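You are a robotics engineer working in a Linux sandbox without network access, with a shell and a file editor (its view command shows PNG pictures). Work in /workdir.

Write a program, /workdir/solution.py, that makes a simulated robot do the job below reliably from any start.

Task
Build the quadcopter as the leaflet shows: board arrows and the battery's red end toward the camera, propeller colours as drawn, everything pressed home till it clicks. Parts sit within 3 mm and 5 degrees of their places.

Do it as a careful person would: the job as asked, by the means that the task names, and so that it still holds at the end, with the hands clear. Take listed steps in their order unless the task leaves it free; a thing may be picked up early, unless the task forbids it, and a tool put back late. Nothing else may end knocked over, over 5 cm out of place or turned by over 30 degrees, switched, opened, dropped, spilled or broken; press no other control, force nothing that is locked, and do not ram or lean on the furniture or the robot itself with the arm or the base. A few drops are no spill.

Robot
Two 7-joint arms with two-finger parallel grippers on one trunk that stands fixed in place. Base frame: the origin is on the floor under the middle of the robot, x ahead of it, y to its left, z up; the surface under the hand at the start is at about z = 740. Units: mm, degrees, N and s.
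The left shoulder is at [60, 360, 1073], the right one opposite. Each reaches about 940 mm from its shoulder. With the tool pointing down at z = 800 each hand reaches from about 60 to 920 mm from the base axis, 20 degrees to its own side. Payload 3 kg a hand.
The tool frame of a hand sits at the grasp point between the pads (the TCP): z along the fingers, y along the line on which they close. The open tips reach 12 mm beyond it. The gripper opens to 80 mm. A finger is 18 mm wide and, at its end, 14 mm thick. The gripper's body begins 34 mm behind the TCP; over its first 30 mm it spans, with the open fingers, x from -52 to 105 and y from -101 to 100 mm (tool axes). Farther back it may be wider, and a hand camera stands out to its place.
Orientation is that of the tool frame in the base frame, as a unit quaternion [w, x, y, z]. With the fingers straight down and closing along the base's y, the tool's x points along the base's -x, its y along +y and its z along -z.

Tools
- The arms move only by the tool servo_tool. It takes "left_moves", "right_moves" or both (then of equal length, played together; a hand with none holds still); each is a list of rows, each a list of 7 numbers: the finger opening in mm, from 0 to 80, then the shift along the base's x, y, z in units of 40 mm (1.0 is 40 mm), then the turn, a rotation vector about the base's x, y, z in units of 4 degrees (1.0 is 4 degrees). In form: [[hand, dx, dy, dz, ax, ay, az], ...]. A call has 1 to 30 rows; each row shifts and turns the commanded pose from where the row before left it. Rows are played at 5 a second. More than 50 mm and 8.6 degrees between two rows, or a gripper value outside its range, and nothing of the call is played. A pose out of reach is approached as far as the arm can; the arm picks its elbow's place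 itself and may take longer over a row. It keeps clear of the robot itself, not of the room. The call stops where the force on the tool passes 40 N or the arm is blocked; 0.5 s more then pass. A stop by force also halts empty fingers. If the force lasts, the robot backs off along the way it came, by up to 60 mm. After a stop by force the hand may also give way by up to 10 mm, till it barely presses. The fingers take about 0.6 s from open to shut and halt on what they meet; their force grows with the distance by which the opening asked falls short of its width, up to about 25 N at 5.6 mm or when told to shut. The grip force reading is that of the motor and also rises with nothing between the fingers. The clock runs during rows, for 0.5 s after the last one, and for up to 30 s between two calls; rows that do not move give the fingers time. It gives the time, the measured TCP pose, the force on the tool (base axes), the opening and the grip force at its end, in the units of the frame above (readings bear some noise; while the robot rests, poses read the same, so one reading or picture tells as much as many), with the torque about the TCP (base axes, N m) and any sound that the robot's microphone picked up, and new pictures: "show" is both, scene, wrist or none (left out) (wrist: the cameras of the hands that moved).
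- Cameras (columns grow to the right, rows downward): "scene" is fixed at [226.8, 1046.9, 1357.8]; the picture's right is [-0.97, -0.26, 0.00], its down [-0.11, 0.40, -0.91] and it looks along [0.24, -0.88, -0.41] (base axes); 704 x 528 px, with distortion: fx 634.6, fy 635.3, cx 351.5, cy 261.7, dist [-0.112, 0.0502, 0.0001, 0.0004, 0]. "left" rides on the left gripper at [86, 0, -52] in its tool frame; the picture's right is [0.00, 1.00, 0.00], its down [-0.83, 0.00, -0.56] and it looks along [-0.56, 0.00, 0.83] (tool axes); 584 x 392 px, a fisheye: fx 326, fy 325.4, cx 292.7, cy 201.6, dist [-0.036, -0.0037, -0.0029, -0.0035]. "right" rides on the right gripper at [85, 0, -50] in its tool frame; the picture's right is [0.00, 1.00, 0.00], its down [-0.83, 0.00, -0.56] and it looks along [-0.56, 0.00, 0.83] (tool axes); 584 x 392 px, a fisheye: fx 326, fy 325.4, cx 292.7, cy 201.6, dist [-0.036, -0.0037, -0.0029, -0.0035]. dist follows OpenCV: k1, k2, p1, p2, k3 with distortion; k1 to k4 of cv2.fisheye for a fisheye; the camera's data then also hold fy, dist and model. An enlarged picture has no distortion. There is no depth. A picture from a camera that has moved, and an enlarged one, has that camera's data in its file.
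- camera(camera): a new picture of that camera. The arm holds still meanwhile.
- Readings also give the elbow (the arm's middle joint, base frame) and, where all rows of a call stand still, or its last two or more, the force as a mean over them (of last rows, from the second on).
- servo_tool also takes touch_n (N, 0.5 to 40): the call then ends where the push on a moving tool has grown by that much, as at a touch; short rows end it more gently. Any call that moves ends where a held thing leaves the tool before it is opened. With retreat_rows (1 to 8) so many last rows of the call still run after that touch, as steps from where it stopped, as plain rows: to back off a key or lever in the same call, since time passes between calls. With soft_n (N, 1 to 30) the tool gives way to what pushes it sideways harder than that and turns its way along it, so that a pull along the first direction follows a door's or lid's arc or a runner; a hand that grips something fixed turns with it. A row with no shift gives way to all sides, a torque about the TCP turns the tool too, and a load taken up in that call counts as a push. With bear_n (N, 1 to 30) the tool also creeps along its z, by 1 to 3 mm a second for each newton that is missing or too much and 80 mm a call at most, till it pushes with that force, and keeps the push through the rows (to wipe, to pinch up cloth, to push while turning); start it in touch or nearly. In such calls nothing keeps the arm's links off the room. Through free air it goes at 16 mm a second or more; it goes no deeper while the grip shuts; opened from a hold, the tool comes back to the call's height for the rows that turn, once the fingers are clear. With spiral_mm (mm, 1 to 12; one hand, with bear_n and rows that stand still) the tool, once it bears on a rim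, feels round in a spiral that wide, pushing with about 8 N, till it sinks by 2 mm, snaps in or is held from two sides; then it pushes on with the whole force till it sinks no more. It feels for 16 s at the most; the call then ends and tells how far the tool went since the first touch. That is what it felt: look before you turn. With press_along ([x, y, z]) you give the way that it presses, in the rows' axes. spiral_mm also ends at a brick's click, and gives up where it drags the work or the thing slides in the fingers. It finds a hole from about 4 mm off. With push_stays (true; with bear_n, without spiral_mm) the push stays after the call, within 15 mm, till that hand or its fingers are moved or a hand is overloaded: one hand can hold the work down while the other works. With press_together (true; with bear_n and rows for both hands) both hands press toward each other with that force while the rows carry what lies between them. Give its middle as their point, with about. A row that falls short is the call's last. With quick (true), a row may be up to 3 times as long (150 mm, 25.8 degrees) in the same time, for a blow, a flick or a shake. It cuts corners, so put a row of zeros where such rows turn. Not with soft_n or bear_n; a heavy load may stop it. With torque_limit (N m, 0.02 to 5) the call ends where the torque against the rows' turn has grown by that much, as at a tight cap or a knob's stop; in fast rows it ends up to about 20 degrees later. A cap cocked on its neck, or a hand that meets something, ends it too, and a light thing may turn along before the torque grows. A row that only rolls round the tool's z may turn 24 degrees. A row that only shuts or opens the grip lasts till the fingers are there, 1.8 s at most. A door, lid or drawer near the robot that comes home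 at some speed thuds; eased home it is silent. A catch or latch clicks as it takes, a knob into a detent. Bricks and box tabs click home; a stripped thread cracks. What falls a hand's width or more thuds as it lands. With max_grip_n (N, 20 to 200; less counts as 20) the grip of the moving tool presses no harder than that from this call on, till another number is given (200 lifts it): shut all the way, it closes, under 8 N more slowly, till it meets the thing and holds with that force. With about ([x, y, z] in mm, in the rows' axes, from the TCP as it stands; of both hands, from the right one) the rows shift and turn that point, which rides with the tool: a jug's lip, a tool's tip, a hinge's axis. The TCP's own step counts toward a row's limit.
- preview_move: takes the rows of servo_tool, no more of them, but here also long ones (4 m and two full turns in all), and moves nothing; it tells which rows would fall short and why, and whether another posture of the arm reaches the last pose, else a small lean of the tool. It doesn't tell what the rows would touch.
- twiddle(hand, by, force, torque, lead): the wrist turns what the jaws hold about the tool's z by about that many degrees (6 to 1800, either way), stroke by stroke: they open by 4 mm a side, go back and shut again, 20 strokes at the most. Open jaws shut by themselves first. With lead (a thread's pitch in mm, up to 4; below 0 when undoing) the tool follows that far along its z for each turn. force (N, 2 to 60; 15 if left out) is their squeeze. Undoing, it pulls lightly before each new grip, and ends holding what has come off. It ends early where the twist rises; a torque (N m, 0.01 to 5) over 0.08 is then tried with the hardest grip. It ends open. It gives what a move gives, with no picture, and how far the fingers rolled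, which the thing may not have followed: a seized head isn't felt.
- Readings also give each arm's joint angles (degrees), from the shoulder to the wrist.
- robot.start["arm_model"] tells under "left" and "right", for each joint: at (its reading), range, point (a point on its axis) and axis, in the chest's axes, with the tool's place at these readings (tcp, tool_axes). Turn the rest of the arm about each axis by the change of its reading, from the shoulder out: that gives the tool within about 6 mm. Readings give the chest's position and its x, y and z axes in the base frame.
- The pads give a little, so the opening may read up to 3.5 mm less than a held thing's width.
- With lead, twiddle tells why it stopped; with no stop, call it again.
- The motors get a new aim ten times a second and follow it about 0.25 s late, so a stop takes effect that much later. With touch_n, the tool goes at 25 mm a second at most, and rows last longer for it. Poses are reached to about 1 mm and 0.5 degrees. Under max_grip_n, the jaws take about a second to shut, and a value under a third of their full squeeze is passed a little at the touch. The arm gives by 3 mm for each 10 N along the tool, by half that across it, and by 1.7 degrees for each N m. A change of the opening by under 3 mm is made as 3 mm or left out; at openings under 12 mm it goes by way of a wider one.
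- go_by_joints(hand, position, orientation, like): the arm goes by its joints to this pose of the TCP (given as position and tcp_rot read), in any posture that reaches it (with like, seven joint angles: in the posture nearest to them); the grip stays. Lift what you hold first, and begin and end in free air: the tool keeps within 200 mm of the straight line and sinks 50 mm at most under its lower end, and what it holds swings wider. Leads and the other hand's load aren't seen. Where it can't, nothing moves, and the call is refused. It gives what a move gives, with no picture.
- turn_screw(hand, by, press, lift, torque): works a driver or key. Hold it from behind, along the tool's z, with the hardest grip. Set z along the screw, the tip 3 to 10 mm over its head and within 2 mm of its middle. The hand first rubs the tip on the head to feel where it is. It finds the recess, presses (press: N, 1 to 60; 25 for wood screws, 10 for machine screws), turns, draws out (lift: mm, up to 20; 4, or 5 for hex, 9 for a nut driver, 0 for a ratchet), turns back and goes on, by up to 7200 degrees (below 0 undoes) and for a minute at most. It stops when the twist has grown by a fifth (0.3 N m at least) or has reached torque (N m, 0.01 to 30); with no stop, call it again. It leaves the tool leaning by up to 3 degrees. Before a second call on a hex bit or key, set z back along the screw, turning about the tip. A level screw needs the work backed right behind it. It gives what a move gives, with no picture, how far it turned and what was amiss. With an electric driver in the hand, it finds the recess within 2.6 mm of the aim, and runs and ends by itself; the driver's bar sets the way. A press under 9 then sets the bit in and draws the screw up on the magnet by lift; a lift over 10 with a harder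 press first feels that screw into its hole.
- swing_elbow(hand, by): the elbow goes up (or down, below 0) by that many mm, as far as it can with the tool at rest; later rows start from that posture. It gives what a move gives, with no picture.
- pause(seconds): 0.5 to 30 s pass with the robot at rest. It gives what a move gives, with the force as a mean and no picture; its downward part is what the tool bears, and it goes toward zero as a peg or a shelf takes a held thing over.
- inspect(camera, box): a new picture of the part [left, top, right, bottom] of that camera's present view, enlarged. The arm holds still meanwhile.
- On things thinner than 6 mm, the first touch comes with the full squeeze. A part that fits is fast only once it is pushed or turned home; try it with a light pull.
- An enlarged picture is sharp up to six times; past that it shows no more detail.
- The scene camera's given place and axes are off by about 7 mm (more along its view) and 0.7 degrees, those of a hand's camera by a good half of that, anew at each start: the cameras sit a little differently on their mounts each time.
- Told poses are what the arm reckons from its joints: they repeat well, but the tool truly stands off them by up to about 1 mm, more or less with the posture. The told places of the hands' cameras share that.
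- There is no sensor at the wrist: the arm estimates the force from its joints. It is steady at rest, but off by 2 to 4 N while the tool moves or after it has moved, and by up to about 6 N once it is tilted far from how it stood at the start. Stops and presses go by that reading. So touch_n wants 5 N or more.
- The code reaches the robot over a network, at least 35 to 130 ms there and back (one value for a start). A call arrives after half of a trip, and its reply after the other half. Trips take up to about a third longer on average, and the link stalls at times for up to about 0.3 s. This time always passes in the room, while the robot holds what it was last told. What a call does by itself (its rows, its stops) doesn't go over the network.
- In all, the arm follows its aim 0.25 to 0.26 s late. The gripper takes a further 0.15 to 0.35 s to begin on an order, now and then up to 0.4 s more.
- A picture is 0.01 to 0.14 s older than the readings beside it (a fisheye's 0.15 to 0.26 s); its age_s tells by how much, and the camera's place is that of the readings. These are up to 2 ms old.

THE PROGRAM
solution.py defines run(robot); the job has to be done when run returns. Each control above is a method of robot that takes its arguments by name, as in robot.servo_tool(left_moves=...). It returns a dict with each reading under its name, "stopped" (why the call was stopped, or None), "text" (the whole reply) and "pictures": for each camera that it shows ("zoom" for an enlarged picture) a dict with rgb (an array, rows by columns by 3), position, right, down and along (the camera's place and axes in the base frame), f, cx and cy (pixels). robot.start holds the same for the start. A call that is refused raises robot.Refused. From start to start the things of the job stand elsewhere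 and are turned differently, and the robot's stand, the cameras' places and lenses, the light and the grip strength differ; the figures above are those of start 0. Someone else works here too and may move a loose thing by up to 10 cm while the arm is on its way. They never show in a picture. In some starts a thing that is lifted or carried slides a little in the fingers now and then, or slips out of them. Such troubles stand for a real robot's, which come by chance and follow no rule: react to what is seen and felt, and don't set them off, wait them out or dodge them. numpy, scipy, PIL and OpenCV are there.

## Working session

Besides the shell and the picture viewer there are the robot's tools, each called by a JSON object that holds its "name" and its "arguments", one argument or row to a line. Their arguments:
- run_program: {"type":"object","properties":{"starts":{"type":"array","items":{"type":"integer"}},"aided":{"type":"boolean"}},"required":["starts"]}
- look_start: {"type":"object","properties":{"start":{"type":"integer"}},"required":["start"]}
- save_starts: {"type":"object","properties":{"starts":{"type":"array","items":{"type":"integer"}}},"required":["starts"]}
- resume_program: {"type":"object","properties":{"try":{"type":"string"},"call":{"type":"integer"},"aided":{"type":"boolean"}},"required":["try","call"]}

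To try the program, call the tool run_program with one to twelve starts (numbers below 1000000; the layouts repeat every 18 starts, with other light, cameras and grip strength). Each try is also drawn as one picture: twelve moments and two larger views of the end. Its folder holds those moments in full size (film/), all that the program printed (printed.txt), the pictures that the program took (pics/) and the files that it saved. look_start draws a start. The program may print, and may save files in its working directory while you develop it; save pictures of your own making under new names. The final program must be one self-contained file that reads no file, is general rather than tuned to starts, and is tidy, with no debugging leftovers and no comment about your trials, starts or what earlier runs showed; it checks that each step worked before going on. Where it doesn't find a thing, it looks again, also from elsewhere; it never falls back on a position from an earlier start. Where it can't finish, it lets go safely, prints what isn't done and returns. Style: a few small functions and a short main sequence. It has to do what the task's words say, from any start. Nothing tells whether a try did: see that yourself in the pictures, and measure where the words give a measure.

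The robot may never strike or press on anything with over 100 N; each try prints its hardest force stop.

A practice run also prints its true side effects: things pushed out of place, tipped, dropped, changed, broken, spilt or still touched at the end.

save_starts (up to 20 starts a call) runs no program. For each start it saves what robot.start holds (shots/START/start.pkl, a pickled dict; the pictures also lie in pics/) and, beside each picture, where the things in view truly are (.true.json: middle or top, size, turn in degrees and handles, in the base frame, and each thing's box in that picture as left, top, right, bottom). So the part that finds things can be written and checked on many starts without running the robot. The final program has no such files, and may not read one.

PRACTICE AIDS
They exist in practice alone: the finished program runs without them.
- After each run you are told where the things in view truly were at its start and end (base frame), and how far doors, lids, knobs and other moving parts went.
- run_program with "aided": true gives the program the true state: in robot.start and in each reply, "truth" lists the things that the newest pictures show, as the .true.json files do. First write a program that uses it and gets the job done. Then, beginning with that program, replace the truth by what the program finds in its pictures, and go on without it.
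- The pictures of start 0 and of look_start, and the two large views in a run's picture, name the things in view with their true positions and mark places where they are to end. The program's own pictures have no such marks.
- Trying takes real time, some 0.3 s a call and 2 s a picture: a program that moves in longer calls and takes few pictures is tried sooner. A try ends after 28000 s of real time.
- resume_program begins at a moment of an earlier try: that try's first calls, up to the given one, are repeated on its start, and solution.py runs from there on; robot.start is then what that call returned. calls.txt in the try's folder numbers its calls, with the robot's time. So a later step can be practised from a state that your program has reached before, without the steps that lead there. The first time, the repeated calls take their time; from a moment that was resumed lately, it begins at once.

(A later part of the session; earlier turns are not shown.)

{"name": "run_program", "arguments": {
  "starts": [2012,2013,2014,2015,2016,2017,2018,2019,2020,2021,2022,2023]
}}

```text
start 2012: the program ran to its end; ended at 1016 s after 611 calls; force stops 0; side effects: none; picture: runs/051_start2012/film.png
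truly, at the start (base frame, mm): quadcopter frame middle [633.0, -55.0, 760.0], turned 171.0 degrees; green motor board middle [515.0, -237.0, 745.0], turned 29.0 degrees; purple flight board middle [563.0, -524.0, 745.0], turned 0.0 degrees; black camera middle [554.0, -301.0, 751.0], turned -165.0 degrees; yellow flight battery middle [807.0, -127.0, 750.0], turned 148.0 degrees; red canopy middle [569.0, -383.0, 755.0], turned 165.0 degrees; white aerial middle [865.0, 185.0, 754.0], turned 37.0 degrees; quadcopter motor middle [587.0, -229.0, 754.0], turned 135.0 degrees; quadcopter motor middle [600.0, 217.0, 754.0], turned -42.0 degrees; quadcopter motor middle [643.0, -244.0, 754.0], turned 2.0 degrees; quadcopter motor middle [801.0, 52.0, 754.0], turned 165.0 degrees; orange propeller middle [709.0, -317.0, 768.0], turned -94.0 degrees; orange propeller middle [724.0, 236.0, 768.0], turned -109.0 degrees; blue propeller middle [764.0, -324.0, 768.0], turned -95.0 degrees; blue propeller middle [777.0, 223.0, 768.0], turned -106.0 degrees; short peg board middle [737.0, -320.0, 755.0], turned -98.0 degrees
truly, at the end (base frame, mm): quadcopter frame middle [633.0, -58.0, 760.0], turned 167.0 degrees; purple flight board middle [599.0, -50.0, 771.0], turned 167.0 degrees; black camera middle [549.0, -39.0, 767.0], turned 167.0 degrees; yellow flight battery middle [667.0, -66.0, 767.0], turned 166.0 degrees; red canopy middle [599.0, -50.0, 772.0], turned 167.0 degrees; white aerial middle [717.0, -78.0, 793.0], turned 122.0 degrees; quadcopter motor middle [683.0, -154.0, 771.0], turned 132.0 degrees; quadcopter motor middle [537.0, -120.0, 771.0], turned -75.0 degrees; quadcopter motor middle [720.0, 6.0, 771.0], turned 9.0 degrees; quadcopter motor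 middle [574.0, 40.0, 771.0], turned 105.0 degrees; orange propeller middle [537.0, -120.0, 781.0], turned 167.0 degrees; orange propeller middle [720.0, 6.0, 781.0], turned -11.0 degrees; blue propeller middle [574.0, 40.0, 781.0], turned -13.0 degrees; blue propeller middle [683.0, -154.0, 781.0], turned -15.0 degrees; brown mailer right front ear middle [521.0, 551.0, 741.0], turned to -0.0 degrees (shut 90.0, open 0.0); brown mailer right inner wall middle [599.0, 481.0, 741.0], turned to -0.0 degrees (shut 90.0, open 0.0)
truly, parts that move: brown mailer right front ear turns from 90 (shut) to 0 (open) degrees: -0 at the start, -0 to -0 on the way, -0 at the end; brown mailer right inner wall turns from 90 (shut) to 0 (open) degrees: -0 at the start, -0 to -0 on the way, -0 at the end
Trouble: something is in the way of the fingers
Trouble: something is in the way of the fingers
The quadcopter is built.

start 2013: the program ran to its end; ended at 895 s after 576 calls; force stops 0; side effects: none; picture: runs/051_start2013/film.png
truly, at the start (base frame, mm): quadcopter frame middle [652.0, 39.0, 760.0], turned -97.0 degrees; green motor board middle [837.0, -188.0, 745.0], turned 47.0 degrees; purple flight board middle [514.0, -181.0, 745.0], turned -88.0 degrees; black camera middle [684.0, -310.0, 751.0], turned -27.0 degrees; yellow flight battery middle [613.0, 232.0, 750.0], turned 42.0 degrees; red canopy middle [536.0, -364.0, 755.0], turned 104.0 degrees; white aerial middle [636.0, 288.0, 747.0], turned -110.0 degrees; quadcopter motor middle [494.0, -239.0, 754.0], turned -115.0 degrees; quadcopter motor middle [834.0, 92.0, 754.0], turned 76.0 degrees; quadcopter motor middle [498.0, 49.0, 754.0], turned -138.0 degrees; quadcopter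 motor middle [500.0, 133.0, 754.0], turned -18.0 degrees; orange propeller middle [689.0, -205.0, 768.0], turned -86.0 degrees; orange propeller middle [749.0, 285.0, 768.0], turned -110.0 degrees; blue propeller middle [744.0, -205.0, 768.0], turned -87.0 degrees; blue propeller middle [802.0, 271.0, 768.0], turned -107.0 degrees; short peg board middle [717.0, -205.0, 755.0], turned -90.0 degrees
truly, at the end (base frame, mm): quadcopter frame middle [649.0, 40.0, 760.0], turned -98.0 degrees; green motor board middle [645.0, 7.0, 761.0], turned -98.0 degrees; purple flight board middle [645.0, 7.0, 771.0], turned -98.0 degrees; black camera middle [638.0, -44.0, 767.0], turned -98.0 degrees; yellow flight battery middle [654.0, 76.0, 767.0], turned -98.0 degrees; red canopy middle [645.0, 7.0, 772.0], turned -98.0 degrees; white aerial middle [661.0, 127.0, 793.0], turned 107.0 degrees; quadcopter motor middle [720.0, -49.0, 771.0], turned -112.0 degrees; quadcopter motor middle [740.0, 100.0, 771.0], turned 42.0 degrees; quadcopter motor middle [578.0, 122.0, 771.0], turned -135.0 degrees; quadcopter motor middle [558.0, -27.0, 771.0], turned -37.0 degrees; orange propeller middle [720.0, -49.0, 781.0], turned -98.0 degrees; orange propeller middle [578.0, 122.0, 781.0], turned -97.0 degrees; blue propeller middle [558.0, -27.0, 781.0], turned -97.0 degrees; blue propeller middle [740.0, 100.0, 781.0], turned -97.0 degrees; blue receiver box middle [649.0, 471.0, 748.0], turned 8.0 degrees
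Trouble: the purple board has moved
The quadcopter is built.

start 2014: the program ran to its end; ended at 684 s after 474 calls; force stops 0; side effects: quad aerial is still touched; picture: runs/051_start2014/film.png
truly, at the start (base frame, mm): quadcopter frame middle [682.0, 68.0, 760.0], turned -80.0 degrees; green motor board middle [757.0, -278.0, 745.0], turned 124.0 degrees; purple flight board middle [434.0, 178.0, 745.0], turned 102.0 degrees; black camera middle [498.0, 1.0, 751.0], turned -141.0 degrees; yellow flight battery middle [702.0, 372.0, 750.0], turned 63.0 degrees; red canopy middle [457.0, -183.0, 755.0], turned 122.0 degrees; white aerial middle [497.0, 137.0, 747.0], turned 3.0 degrees; quadcopter motor middle [455.0, 240.0, 754.0], turned 30.0 degrees; quadcopter motor middle [565.0, 263.0, 754.0], turned 157.0 degrees; quadcopter motor middle [539.0, 192.0, 754.0], turned -177.0 degrees; quadcopter motor middle [436.0, 25.0, 754.0], turned 157.0 degrees; orange propeller middle [611.0, -140.0, 768.0], turned -80.0 degrees; orange propeller middle [492.0, 377.0, 768.0], turned -99.0 degrees; blue propeller middle [665.0, -134.0, 768.0], turned -81.0 degrees; blue propeller middle [547.0, 373.0, 768.0], turned -96.0 degrees; long peg board middle [547.0, 373.0, 755.0], turned -94.0 degrees
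truly, at the end (base frame, mm): quadcopter frame middle [681.0, 64.0, 760.0], turned -80.0 degrees; green motor board middle [687.0, 31.0, 761.0], turned -80.0 degrees; purple flight board middle [687.0, 31.0, 771.0], turned -80.0 degrees; black camera middle [696.0, -20.0, 767.0], turned -80.0 degrees; yellow flight battery middle [675.0, 99.0, 767.0], turned -80.0 degrees; red canopy middle [687.0, 31.0, 772.0], turned -79.0 degrees; white aerial middle [499.0, 100.0, 924.0], turned 116.0 degrees; quadcopter motor middle [776.0, 1.0, 771.0], turned -87.0 degrees; quadcopter motor middle [588.0, 120.0, 771.0], turned 158.0 degrees; quadcopter motor middle [749.0, 149.0, 771.0], turned -119.0 degrees; quadcopter motor middle [614.0, -28.0, 771.0], turned 150.0 degrees; orange propeller middle [611.0, -140.0, 768.0], turned -80.0 degrees; orange propeller middle [492.0, 377.0, 768.0], turned -99.0 degrees; blue propeller middle [665.0, -134.0, 768.0], turned -81.0 degrees; blue propeller middle [547.0, 373.0, 768.0], turned -96.0 degrees; short peg board middle [638.0, -137.0, 755.0], turned -84.0 degrees
Trouble: the hand does not get there
Trouble: the hand does not get there
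Trouble: the hand does not get there
Trouble: the hand does not get there
Trouble: the hand does not get there
Trouble: the hand does not get there
Trouble: the hand does not get there
Trouble: the hand does not get there
Trouble: the hand does not get there
Trouble: the hand does not get there
Trouble: the hand does not get there
Trouble: the hand does not get there
Trouble: the hand does not get there
Trouble: the hand does not get there
Trouble: the hand does not get there
Trouble: the hand does not get there
Trouble: the hand does not get there
Trouble: the hand does not get there
Trouble: the hand does not get there
Trouble: the hand does not get there
Trouble: the hand does not get there
Not done: aerial not fitted, orange propeller not fitted, blue propeller not fitted, orange propeller not fitted, blue propeller not fitted

start 2015: the program ran to its end; ended at 940 s after 590 calls; force stops 0; side effects: none; picture: runs/051_start2015/film.png
truly, at the start (base frame, mm): quadcopter frame middle [605.0, 47.0, 760.0], turned -11.0 degrees; green motor board middle [543.0, -225.0, 745.0], turned -152.0 degrees; purple flight board middle [504.0, -319.0, 745.0], turned -141.0 degrees; black camera middle [438.0, -128.0, 751.0], turned 40.0 degrees; yellow flight battery middle [782.0, 6.0, 750.0], turned 46.0 degrees; red canopy middle [513.0, -467.0, 755.0], turned -42.0 degrees; white aerial middle [552.0, 224.0, 747.0], turned 92.0 degrees; quadcopter motor middle [704.0, -110.0, 754.0], turned 134.0 degrees; quadcopter motor middle [445.0, 197.0, 754.0], turned 135.0 degrees; quadcopter motor middle [570.0, -161.0, 754.0], turned -159.0 degrees; quadcopter motor middle [483.0, 297.0, 754.0], turned 127.0 degrees; orange propeller middle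 [712.0, -240.0, 768.0], turned -100.0 degrees; orange propeller middle [650.0, 260.0, 768.0], turned -80.0 degrees; blue propeller middle [765.0, -253.0, 768.0], turned -101.0 degrees; blue propeller middle [703.0, 274.0, 768.0], turned -77.0 degrees; blue receiver box middle [599.0, 421.0, 748.0], turned 8.0 degrees
truly, at the end (base frame, mm): quadcopter frame middle [604.0, 44.0, 760.0], turned -12.0 degrees; green motor board middle [637.0, 36.0, 761.0], turned -12.0 degrees; purple flight board middle [637.0, 36.0, 771.0], turned -12.0 degrees; black camera middle [688.0, 25.0, 767.0], turned -12.0 degrees; yellow flight battery middle [569.0, 51.0, 767.0], turned -12.0 degrees; red canopy middle [637.0, 36.0, 772.0], turned 168.0 degrees; white aerial middle [519.0, 62.0, 793.0], turned 73.0 degrees; quadcopter motor middle [552.0, 139.0, 771.0], turned 162.0 degrees; quadcopter motor middle [517.0, -21.0, 771.0], turned 131.0 degrees; quadcopter motor middle [664.0, -53.0, 771.0], turned -150.0 degrees; quadcopter motor middle [699.0, 107.0, 771.0], turned 128.0 degrees; orange propeller middle [517.0, -21.0, 781.0], turned 170.0 degrees; orange propeller middle [699.0, 107.0, 781.0], turned -13.0 degrees; blue propeller middle [552.0, 139.0, 781.0], turned -15.0 degrees; blue propeller middle [664.0, -53.0, 781.0], turned -12.0 degrees; blue receiver box middle [599.0, 421.0, 748.0], turned 8.0 degrees
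The quadcopter is built.

start 2016: the program ran to its end; ended at 960 s after 590 calls; force stops 0; side effects: none; picture: runs/051_start2016/film.png
truly, at the start (base frame, mm): quadcopter frame middle [571.0, -24.0, 760.0], turned -84.0 degrees; green motor board middle [414.0, 39.0, 745.0], turned -166.0 degrees; purple flight board middle [607.0, -401.0, 745.0], turned 17.0 degrees; black camera middle [452.0, -240.0, 751.0], turned 149.0 degrees; yellow flight battery middle [411.0, 233.0, 750.0], turned -171.0 degrees; red canopy middle [740.0, -101.0, 755.0], turned -164.0 degrees; white aerial middle [494.0, 136.0, 747.0], turned 47.0 degrees; quadcopter motor middle [543.0, -319.0, 754.0], turned -175.0 degrees; quadcopter motor middle [413.0, -54.0, 754.0], turned 86.0 degrees; quadcopter motor middle [589.0, -291.0, 754.0], turned -85.0 degrees; quadcopter motor middle [542.0, 294.0, 754.0], turned -130.0 degrees; orange propeller middle [701.0, -262.0, 768.0], turned -85.0 degrees; orange propeller middle [655.0, 176.0, 768.0], turned -95.0 degrees; blue propeller middle [756.0, -261.0, 768.0], turned -86.0 degrees; blue propeller middle [710.0, 176.0, 768.0], turned -92.0 degrees; short peg board middle [728.0, -262.0, 755.0], turned -89.0 degrees
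truly, at the end (base frame, mm): quadcopter frame middle [569.0, -26.0, 760.0], turned -86.0 degrees; green motor board middle [572.0, -60.0, 761.0], turned -86.0 degrees; purple flight board middle [571.0, -60.0, 771.0], turned -86.0 degrees; black camera middle [575.0, -111.0, 767.0], turned -85.0 degrees; yellow flight battery middle [566.0, 10.0, 767.0], turned -86.0 degrees; red canopy middle [571.0, -60.0, 772.0], turned -86.0 degrees; white aerial middle [562.0, 61.0, 793.0], turned 60.0 degrees; quadcopter motor middle [493.0, -111.0, 771.0], turned -156.0 degrees; quadcopter motor middle [482.0, 39.0, 771.0], turned 104.0 degrees; quadcopter motor middle [645.0, 51.0, 771.0], turned -71.0 degrees; quadcopter motor middle [657.0, -98.0, 771.0], turned -179.0 degrees; orange propeller middle [482.0, 39.0, 781.0], turned -85.0 degrees; orange propeller middle [657.0, -98.0, 781.0], turned -86.0 degrees; blue propeller middle [645.0, 51.0, 781.0], turned -83.0 degrees; blue propeller middle [493.0, -111.0, 781.0], turned -85.0 degrees; blue receiver box middle [549.0, 421.0, 748.0], turned 8.0 degrees
Trouble: the frame has moved
The quadcopter is built.

start 2017: the program ran to its end; ended at 950 s after 573 calls; force stops 0; side effects: none; picture: runs/051_start2017/film.png
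truly, at the start (base frame, mm): quadcopter frame middle [684.0, -27.0, 760.0], turned -84.0 degrees; green motor board middle [503.0, -122.0, 745.0], turned 130.0 degrees; purple flight board middle [822.0, -188.0, 745.0], turned -145.0 degrees; black camera middle [567.0, -215.0, 751.0], turned -2.0 degrees; yellow flight battery middle [645.0, 138.0, 750.0], turned 107.0 degrees; red canopy middle [688.0, -399.0, 755.0], turned 84.0 degrees; white aerial middle [869.0, 12.0, 747.0], turned 129.0 degrees; quadcopter motor middle [565.0, -333.0, 754.0], turned 94.0 degrees; quadcopter motor middle [750.0, 115.0, 754.0], turned 21.0 degrees; quadcopter motor middle [510.0, -25.0, 754.0], turned -99.0 degrees; quadcopter motor middle [861.0, 117.0, 754.0], turned 112.0 degrees; orange propeller middle [683.0, -229.0, 768.0], turned -86.0 degrees; orange propeller middle [626.0, 332.0, 768.0], turned -81.0 degrees; blue propeller middle [738.0, -229.0, 768.0], turned -87.0 degrees; blue propeller middle [679.0, 346.0, 768.0], turned -78.0 degrees; short peg board middle [710.0, -229.0, 755.0], turned -90.0 degrees
truly, at the end (base frame, mm): quadcopter frame middle [679.0, -35.0, 760.0], turned -85.0 degrees; green motor board middle [682.0, -69.0, 761.0], turned -85.0 degrees; purple flight board middle [682.0, -69.0, 771.0], turned -85.0 degrees; black camera middle [687.0, -120.0, 767.0], turned -84.0 degrees; yellow flight battery middle [676.0, 0.0, 767.0], turned -85.0 degrees; red canopy middle [682.0, -69.0, 772.0], turned 95.0 degrees; white aerial middle [671.0, 51.0, 793.0], turned 131.0 degrees; quadcopter motor middle [768.0, -107.0, 771.0], turned 123.0 degrees; quadcopter motor middle [605.0, -121.0, 771.0], turned 1.0 degrees; quadcopter motor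 middle [591.0, 28.0, 771.0], turned -104.0 degrees; quadcopter motor middle [754.0, 43.0, 771.0], turned 79.0 degrees; orange propeller middle [768.0, -107.0, 781.0], turned -85.0 degrees; orange propeller middle [591.0, 28.0, 781.0], turned -86.0 degrees; blue propeller middle [754.0, 43.0, 781.0], turned -87.0 degrees; blue propeller middle [605.0, -121.0, 781.0], turned -85.0 degrees; blue receiver box middle [649.0, 471.0, 748.0], turned 8.0 degrees
The quadcopter is built.

start 2018: the program ran to its end; ended at 917 s after 584 calls; force stops 0; side effects: none; picture: runs/051_start2018/film.png
truly, at the start (base frame, mm): quadcopter frame middle [657.0, 54.0, 760.0], turned -91.0 degrees; green motor board middle [549.0, -87.0, 745.0], turned -84.0 degrees; purple flight board middle [615.0, -196.0, 745.0], turned 134.0 degrees; black camera middle [512.0, -262.0, 751.0], turned -114.0 degrees; yellow flight battery middle [547.0, 227.0, 750.0], turned -38.0 degrees; red canopy middle [709.0, -343.0, 755.0], turned 11.0 degrees; white aerial middle [801.0, 83.0, 747.0], turned 176.0 degrees; quadcopter motor middle [504.0, 67.0, 754.0], turned -150.0 degrees; quadcopter motor middle [510.0, 156.0, 754.0], turned 94.0 degrees; quadcopter motor middle [456.0, -35.0, 754.0], turned -58.0 degrees; quadcopter motor middle [549.0, 304.0, 754.0], turned 67.0 degrees; orange propeller middle [719.0, -148.0, 768.0], turned -96.0 degrees; orange propeller middle [674.0, 304.0, 768.0], turned -100.0 degrees; blue propeller middle [773.0, -158.0, 768.0], turned -97.0 degrees; blue propeller middle [728.0, 300.0, 768.0], turned -97.0 degrees; long peg board middle [728.0, 300.0, 755.0], turned -95.0 degrees
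truly, at the end (base frame, mm): quadcopter frame middle [654.0, 51.0, 760.0], turned -92.0 degrees; black camera middle [652.0, -35.0, 767.0], turned -92.0 degrees; yellow flight battery middle [655.0, 86.0, 767.0], turned -92.0 degrees; red canopy middle [653.0, 17.0, 772.0], turned 88.0 degrees; white aerial middle [657.0, 138.0, 793.0], turned 122.0 degrees; quadcopter motor middle [575.0, 124.0, 771.0], turned -155.0 degrees; quadcopter motor middle [734.0, -31.0, 771.0], turned 87.0 degrees; quadcopter motor middle [739.0, 119.0, 771.0], turned -45.0 degrees; quadcopter motor middle [570.0, -26.0, 771.0], turned 56.0 degrees; orange propeller middle [734.0, -31.0, 781.0], turned -93.0 degrees; orange propeller middle [575.0, 124.0, 781.0], turned -90.0 degrees; blue propeller middle [570.0, -26.0, 781.0], turned -91.0 degrees; blue propeller middle [739.0, 119.0, 781.0], turned -93.0 degrees; blue receiver box middle [649.0, 471.0, 748.0], turned 8.0 degrees
Trouble: the hand was stopped on its way
The quadcopter is built.

start 2019: the program ran to its end; ended at 888 s after 552 calls; force stops 0; side effects: none; picture: runs/051_start2019/film.png
truly, at the start (base frame, mm): quadcopter frame middle [631.0, -81.0, 760.0], turned -5.0 degrees; green motor board middle [402.0, -476.0, 745.0], turned 125.0 degrees; purple flight board middle [442.0, -256.0, 745.0], turned 72.0 degrees; black camera middle [463.0, -338.0, 751.0], turned -132.0 degrees; yellow flight battery middle [461.0, 91.0, 750.0], turned 78.0 degrees; red canopy middle [445.0, -93.0, 755.0], turned -77.0 degrees; white aerial middle [407.0, 288.0, 747.0], turned 76.0 degrees; quadcopter motor middle [353.0, -80.0, 754.0], turned 70.0 degrees; quadcopter motor middle [460.0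, -20.0, 754.0], turned 28.0 degrees; quadcopter motor middle [481.0, -170.0, 754.0], turned -160.0 degrees; quadcopter motor middle [685.0, 61.0, 754.0], turned 112.0 degrees; orange propeller middle [583.0, -278.0, 768.0], turned -84.0 degrees; orange propeller middle [576.0, 229.0, 768.0], turned -132.0 degrees; blue propeller middle [638.0, -276.0, 768.0], turned -85.0 degrees; blue propeller middle [620.0, 196.0, 768.0], turned -129.0 degrees; short peg board middle [610.0, -277.0, 755.0], turned -88.0 degrees
truly, at the end (base frame, mm): quadcopter frame middle [624.0, -80.0, 760.0], turned -4.0 degrees; purple flight board middle [658.0, -83.0, 771.0], turned -4.0 degrees; black camera middle [709.0, -87.0, 767.0], turned -4.0 degrees; yellow flight battery middle [589.0, -78.0, 767.0], turned -4.0 degrees; red canopy middle [658.0, -83.0, 772.0], turned -4.0 degrees; white aerial middle [537.0, -74.0, 793.0], turned 81.0 degrees; quadcopter motor middle [709.0, -4.0, 771.0], turned 150.0 degrees; quadcopter motor middle [559.0, 7.0, 771.0], turned 39.0 degrees; quadcopter motor middle [697.0, -168.0, 771.0], turned 158.0 degrees; quadcopter motor middle [547.0, -157.0, 771.0], turned 74.0 degrees; orange propeller middle [709.0, -4.0, 781.0], turned 176.0 degrees; orange propeller middle [547.0, -157.0, 781.0], turned 175.0 degrees; blue propeller middle [697.0, -168.0, 781.0], turned 176.0 degrees; blue propeller middle [559.0, 7.0, 781.0], turned -5.0 degrees; blue receiver box middle [499.0, 371.0, 748.0], turned 8.0 degrees; brown mailer right inner wall middle [449.0, 481.0, 741.0], turned to -0.0 degrees (shut 90.0, open 0.0)
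truly, parts that move: brown mailer right inner wall turns from 90 (shut) to 0 (open) degrees: -0 at the start, -0 to -0 on the way, -0 at the end
The quadcopter is built.

start 2020: the program ran to its end; ended at 1049 s after 622 calls; force stops 0; side effects: none; picture: runs/051_start2020/film.png
truly, at the start (base frame, mm): quadcopter frame middle [631.0, 59.0, 760.0], turned 91.0 degrees; green motor board middle [482.0, -270.0, 745.0], turned -12.0 degrees; purple flight board middle [416.0, -225.0, 745.0], turned -13.0 degrees; black camera middle [614.0, -67.0, 751.0], turned -162.0 degrees; yellow flight battery middle [361.0, 85.0, 750.0], turned 4.0 degrees; red canopy middle [481.0, -96.0, 755.0], turned 174.0 degrees; white aerial middle [508.0, 164.0, 747.0], turned 116.0 degrees; quadcopter motor middle [426.0, -348.0, 754.0], turned 44.0 degrees; quadcopter motor middle [376.0, -31.0, 754.0], turned 95.0 degrees; quadcopter motor middle [423.0, 153.0, 754.0], turned -63.0 degrees; quadcopter motor middle [480.0, 19.0, 754.0], turned 93.0 degrees; orange propeller middle [598.0, -291.0, 768.0], turned -81.0 degrees; orange propeller middle [455.0, 298.0, 768.0], turned -105.0 degrees; blue propeller middle [653.0, -286.0, 768.0], turned -82.0 degrees; blue propeller middle [509.0, 289.0, 768.0], turned -102.0 degrees; long peg board middle [509.0, 289.0, 755.0], turned -100.0 degrees
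truly, at the end (base frame, mm): quadcopter frame middle [631.0, 53.0, 760.0], turned 90.0 degrees; green motor board middle [631.0, 87.0, 761.0], turned 90.0 degrees; purple flight board middle [631.0, 87.0, 771.0], turned 90.0 degrees; black camera middle [631.0, 139.0, 767.0], turned 89.0 degrees; yellow flight battery middle [630.0, 18.0, 767.0], turned 90.0 degrees; red canopy middle [631.0, 87.0, 772.0], turned 89.0 degrees; white aerial middle [630.0, -34.0, 793.0], turned 64.0 degrees; quadcopter motor middle [712.0, -19.0, 771.0], turned 174.0 degrees; quadcopter motor middle [548.0, -17.0, 771.0], turned 124.0 degrees; quadcopter motor middle [713.0, 131.0, 771.0], turned -9.0 degrees; quadcopter motor middle [549.0, 133.0, 771.0], turned 96.0 degrees; orange propeller middle [549.0, 133.0, 781.0], turned -91.0 degrees; orange propeller middle [712.0, -19.0, 781.0], turned -89.0 degrees; blue propeller middle [548.0, -17.0, 781.0], turned -89.0 degrees; blue propeller middle [713.0, 131.0, 781.0], turned -93.0 degrees; blue receiver box middle [499.0, 421.0, 748.0], turned 8.0 degrees
The quadcopter is built.

start 2021: the program ran to its end; ended at 1047 s after 638 calls; force stops 0; side effects: none; picture: runs/051_start2021/film.png
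truly, at the start (base frame, mm): quadcopter frame middle [641.0, -48.0, 760.0], turned -95.0 degrees; green motor board middle [609.0, -198.0, 745.0], turned 26.0 degrees; purple flight board middle [624.0, -288.0, 745.0], turned -14.0 degrees; black camera middle [795.0, -62.0, 751.0], turned 28.0 degrees; yellow flight battery middle [554.0, 125.0, 750.0], turned 2.0 degrees; red canopy middle [794.0, -174.0, 755.0], turned -83.0 degrees; white aerial middle [532.0, 252.0, 747.0], turned 114.0 degrees; quadcopter motor middle [496.0, 24.0, 754.0], turned 77.0 degrees; quadcopter motor middle [696.0, 115.0, 754.0], turned 147.0 degrees; quadcopter motor middle [546.0, -246.0, 754.0], turned 174.0 degrees; quadcopter motor middle [487.0, -26.0, 754.0], turned 13.0 degrees; orange propeller middle [705.0, -311.0, 768.0], turned -86.0 degrees; orange propeller middle [679.0, 238.0, 768.0], turned -107.0 degrees; blue propeller middle [760.0, -311.0, 768.0], turned -87.0 degrees; blue propeller middle [733.0, 227.0, 768.0], turned -104.0 degrees; short peg board middle [732.0, -311.0, 755.0], turned -90.0 degrees
truly, at the end (base frame, mm): quadcopter frame middle [637.0, -44.0, 760.0], turned -96.0 degrees; purple flight board middle [633.0, -78.0, 771.0], turned -96.0 degrees; black camera middle [628.0, -129.0, 767.0], turned -96.0 degrees; yellow flight battery middle [641.0, -9.0, 767.0], turned -96.0 degrees; red canopy middle [633.0, -78.0, 772.0], turned -96.0 degrees; white aerial middle [647.0, 42.0, 793.0], turned 89.0 degrees; quadcopter motor middle [710.0, -132.0, 771.0], turned 61.0 degrees; quadcopter motor middle [563.0, 35.0, 771.0], turned 137.0 degrees; quadcopter motor middle [547.0, -114.0, 771.0], turned 179.0 degrees; quadcopter motor middle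 [726.0, 17.0, 771.0], turned 22.0 degrees; orange propeller middle [710.0, -132.0, 781.0], turned -97.0 degrees; orange propeller middle [563.0, 35.0, 781.0], turned 80.0 degrees; blue propeller middle [547.0, -114.0, 781.0], turned -97.0 degrees; blue propeller middle [726.0, 17.0, 781.0], turned -95.0 degrees; brown mailer right front ear middle [521.0, 550.0, 741.0], turned to -0.0 degrees (shut 90.0, open 0.0); brown mailer right inner wall middle [599.0, 481.0, 741.0], turned to -0.0 degrees (shut 90.0, open 0.0)
truly, parts that move: brown mailer right front ear turns from 90 (shut) to 0 (open) degrees: -0 at the start, -0 to -0 on the way, -0 at the end; brown mailer right inner wall turns from 90 (shut) to 0 (open) degrees: -0 at the start, -0 to -0 on the way, -0 at the end
Trouble: the hand was stopped on its way
Trouble: the hand was stopped on its way
The quadcopter is built.

start 2022: the program ran to its end; ended at 913 s after 570 calls; force stops 0; side effects: none; picture: runs/051_start2022/film.png
truly, at the start (base frame, mm): quadcopter frame middle [545.0, 15.0, 760.0], turned -90.0 degrees; green motor board middle [393.0, 24.0, 745.0], turned -46.0 degrees; purple flight board middle [700.0, -73.0, 745.0], turned -75.0 degrees; black camera middle [391.0, -158.0, 751.0], turned 124.0 degrees; yellow flight battery middle [417.0, 255.0, 750.0], turned -171.0 degrees; red canopy middle [387.0, -328.0, 755.0], turned -29.0 degrees; white aerial middle [419.0, 377.0, 747.0], turned 166.0 degrees; quadcopter motor middle [341.0, -117.0, 754.0], turned -35.0 degrees; quadcopter motor middle [677.0, 29.0, 754.0], turned -163.0 degrees; quadcopter motor middle [494.0, -266.0, 754.0], turned 92.0 degrees; quadcopter motor middle [443.0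, 194.0, 754.0], turned -160.0 degrees; orange propeller middle [586.0, -250.0, 768.0], turned -61.0 degrees; orange propeller middle [571.0, 243.0, 768.0], turned -107.0 degrees; blue propeller middle [636.0, -227.0, 768.0], turned -62.0 degrees; blue propeller middle [625.0, 231.0, 768.0], turned -104.0 degrees; short peg board middle [611.0, -239.0, 755.0], turned -65.0 degrees
truly, at the end (base frame, mm): quadcopter frame middle [546.0, 17.0, 760.0], turned -89.0 degrees; green motor board middle [547.0, -17.0, 761.0], turned -89.0 degrees; purple flight board middle [547.0, -17.0, 771.0], turned -89.0 degrees; black camera middle [549.0, -68.0, 767.0], turned -88.0 degrees; yellow flight battery middle [546.0, 53.0, 767.0], turned -89.0 degrees; red canopy middle [547.0, -17.0, 772.0], turned 91.0 degrees; white aerial middle [544.0, 104.0, 793.0], turned 106.0 degrees; quadcopter motor middle [627.0, 90.0, 771.0], turned -4.0 degrees; quadcopter motor middle [630.0, -60.0, 771.0], turned -148.0 degrees; quadcopter motor middle [463.0, 86.0, 771.0], turned 134.0 degrees; quadcopter motor middle [466.0, -64.0, 771.0], turned 164.0 degrees; orange propeller middle [463.0, 86.0, 781.0], turned -91.0 degrees; orange propeller middle [630.0, -60.0, 781.0], turned -88.0 degrees; blue propeller middle [627.0, 90.0, 781.0], turned -87.0 degrees; blue propeller middle [466.0, -64.0, 781.0], turned -88.0 degrees; blue receiver box middle [499.0, 471.0, 748.0], turned 8.0 degrees
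Trouble: the battery has moved
The quadcopter is built.

start 2023: the program ran to its end; ended at 934 s after 568 calls; force stops 0; side effects: none; picture: runs/051_start2023/film.png
truly, at the start (base frame, mm): quadcopter frame middle [611.0, 116.0, 760.0], turned 167.0 degrees; green motor board middle [452.0, -18.0, 745.0], turned 57.0 degrees; purple flight board middle [416.0, -89.0, 745.0], turned 112.0 degrees; black camera middle [804.0, -101.0, 751.0], turned 58.0 degrees; yellow flight battery middle [523.0, 303.0, 750.0], turned 169.0 degrees; red canopy middle [599.0, -303.0, 755.0], turned -21.0 degrees; white aerial middle [775.0, 187.0, 747.0], turned -11.0 degrees; quadcopter motor middle [398.0, 118.0, 754.0], turned 39.0 degrees; quadcopter motor middle [391.0, 278.0, 754.0], turned 152.0 degrees; quadcopter motor middle [526.0, -331.0, 754.0], turned -64.0 degrees; quadcopter motor middle [447.0, 283.0, 754.0], turned -134.0 degrees; orange propeller middle [525.0, -104.0, 768.0], turned -85.0 degrees; orange propeller middle [630.0, 375.0, 768.0], turned -108.0 degrees; blue propeller middle [580.0, -103.0, 768.0], turned -86.0 degrees; blue propeller middle [684.0, 363.0, 768.0], turned -105.0 degrees; short peg board middle [553.0, -103.0, 755.0], turned -89.0 degrees
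truly, at the end (base frame, mm): quadcopter frame middle [612.0, 115.0, 760.0], turned 169.0 degrees; green motor board middle [580.0, 122.0, 761.0], turned 169.0 degrees; purple flight board middle [579.0, 122.0, 771.0], turned 169.0 degrees; black camera middle [529.0, 132.0, 767.0], turned 169.0 degrees; yellow flight battery middle [647.0, 108.0, 767.0], turned 169.0 degrees; red canopy middle [579.0, 122.0, 772.0], turned 169.0 degrees; white aerial middle [698.0, 98.0, 793.0], turned -106.0 degrees; quadcopter motor middle [519.0, 50.0, 771.0], turned 31.0 degrees; quadcopter motor middle [551.0, 211.0, 771.0], turned 74.0 degrees; quadcopter motor middle [666.0, 21.0, 771.0], turned -43.0 degrees; quadcopter motor middle [698.0, 182.0, 771.0], turned -160.0 degrees; orange propeller middle [519.0, 50.0, 781.0], turned -11.0 degrees; orange propeller middle [698.0, 182.0, 781.0], turned -11.0 degrees; blue propeller middle [551.0, 211.0, 781.0], turned -11.0 degrees; blue propeller middle [666.0, 21.0, 781.0], turned -12.0 degrees; blue receiver box middle [549.0, 521.0, 748.0], turned 8.0 degrees
The quadcopter is built.
```

```bash
cd /workdir; ls runs/051_start2014 | head; tail -70 runs/051_start2014/calls.txt | cut -c1-230
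```

```text
calls.txt
film
film.png
pics
printed.txt
solution.py
383 598.1 s servo_tool
384 599.5 s servo_tool
385 600.5 s servo_tool
386 601.5 s swing_elbow
387 602.9 s servo_tool
388 603.7 s servo_tool
389 604.7 s servo_tool
390 605.7 s swing_elbow
391 607.1 s servo_tool
392 607.9 s servo_tool
393 609.0 s servo_tool
394 610.0 s swing_elbow
395 611.8 s servo_tool
396 612.9 s servo_tool
397 613.9 s swing_elbow
398 615.7 s servo_tool
399 616.8 s servo_tool
400 617.8 s swing_elbow
401 619.2 s servo_tool
402 620.3 s servo_tool
403 621.3 s swing_elbow
404 622.9 s servo_tool
405 624.0 s servo_tool
406 625.0 s swing_elbow
407 626.4 s servo_tool
408 627.8 s servo_tool
409 628.8 s swing_elbow
410 630.1 s servo_tool
411 631.4 s servo_tool
412 632.5 s swing_elbow
413 634.1 s servo_tool
414 635.4 s servo_tool
415 636.4 s swing_elbow
416 637.8 s servo_tool
417 639.1 s servo_tool
418 640.1 s swing_elbow
419 641.4 s servo_tool
420 642.7 s servo_tool
421 643.7 s swing_elbow
422 645.5 s servo_tool
423 646.6 s servo_tool
424 647.6 s swing_elbow
425 649.2 s servo_tool
426 650.6 s servo_tool
427 651.6 s swing_elbow
428 652.9 s servo_tool
429 654.3 s servo_tool
430 655.3 s swing_elbow
431 656.8 s servo_tool
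432 658.2 s servo_tool
433 659.2 s swing_elbow
434 661.5 s servo_tool
435 662.6 s servo_tool
436 663.6 s swing_elbow
437 665.4 s servo_tool
438 666.5 s servo_tool
439 667.5 s swing_elbow
440 668.9 s servo_tool
441 670.0 s servo_tool
442 671.0 s swing_elbow
443 672.8 s servo_tool
444 674.0 s servo_tool
445 675.0 s swing_elbow
446 676.4 s servo_tool
447 677.9 s servo_tool
448 678.9 s swing_elbow
449 680.3 s servo_tool
450 681.3 s servo_tool
451 682.3 s swing_elbow
452 683.6 s servo_tool
```

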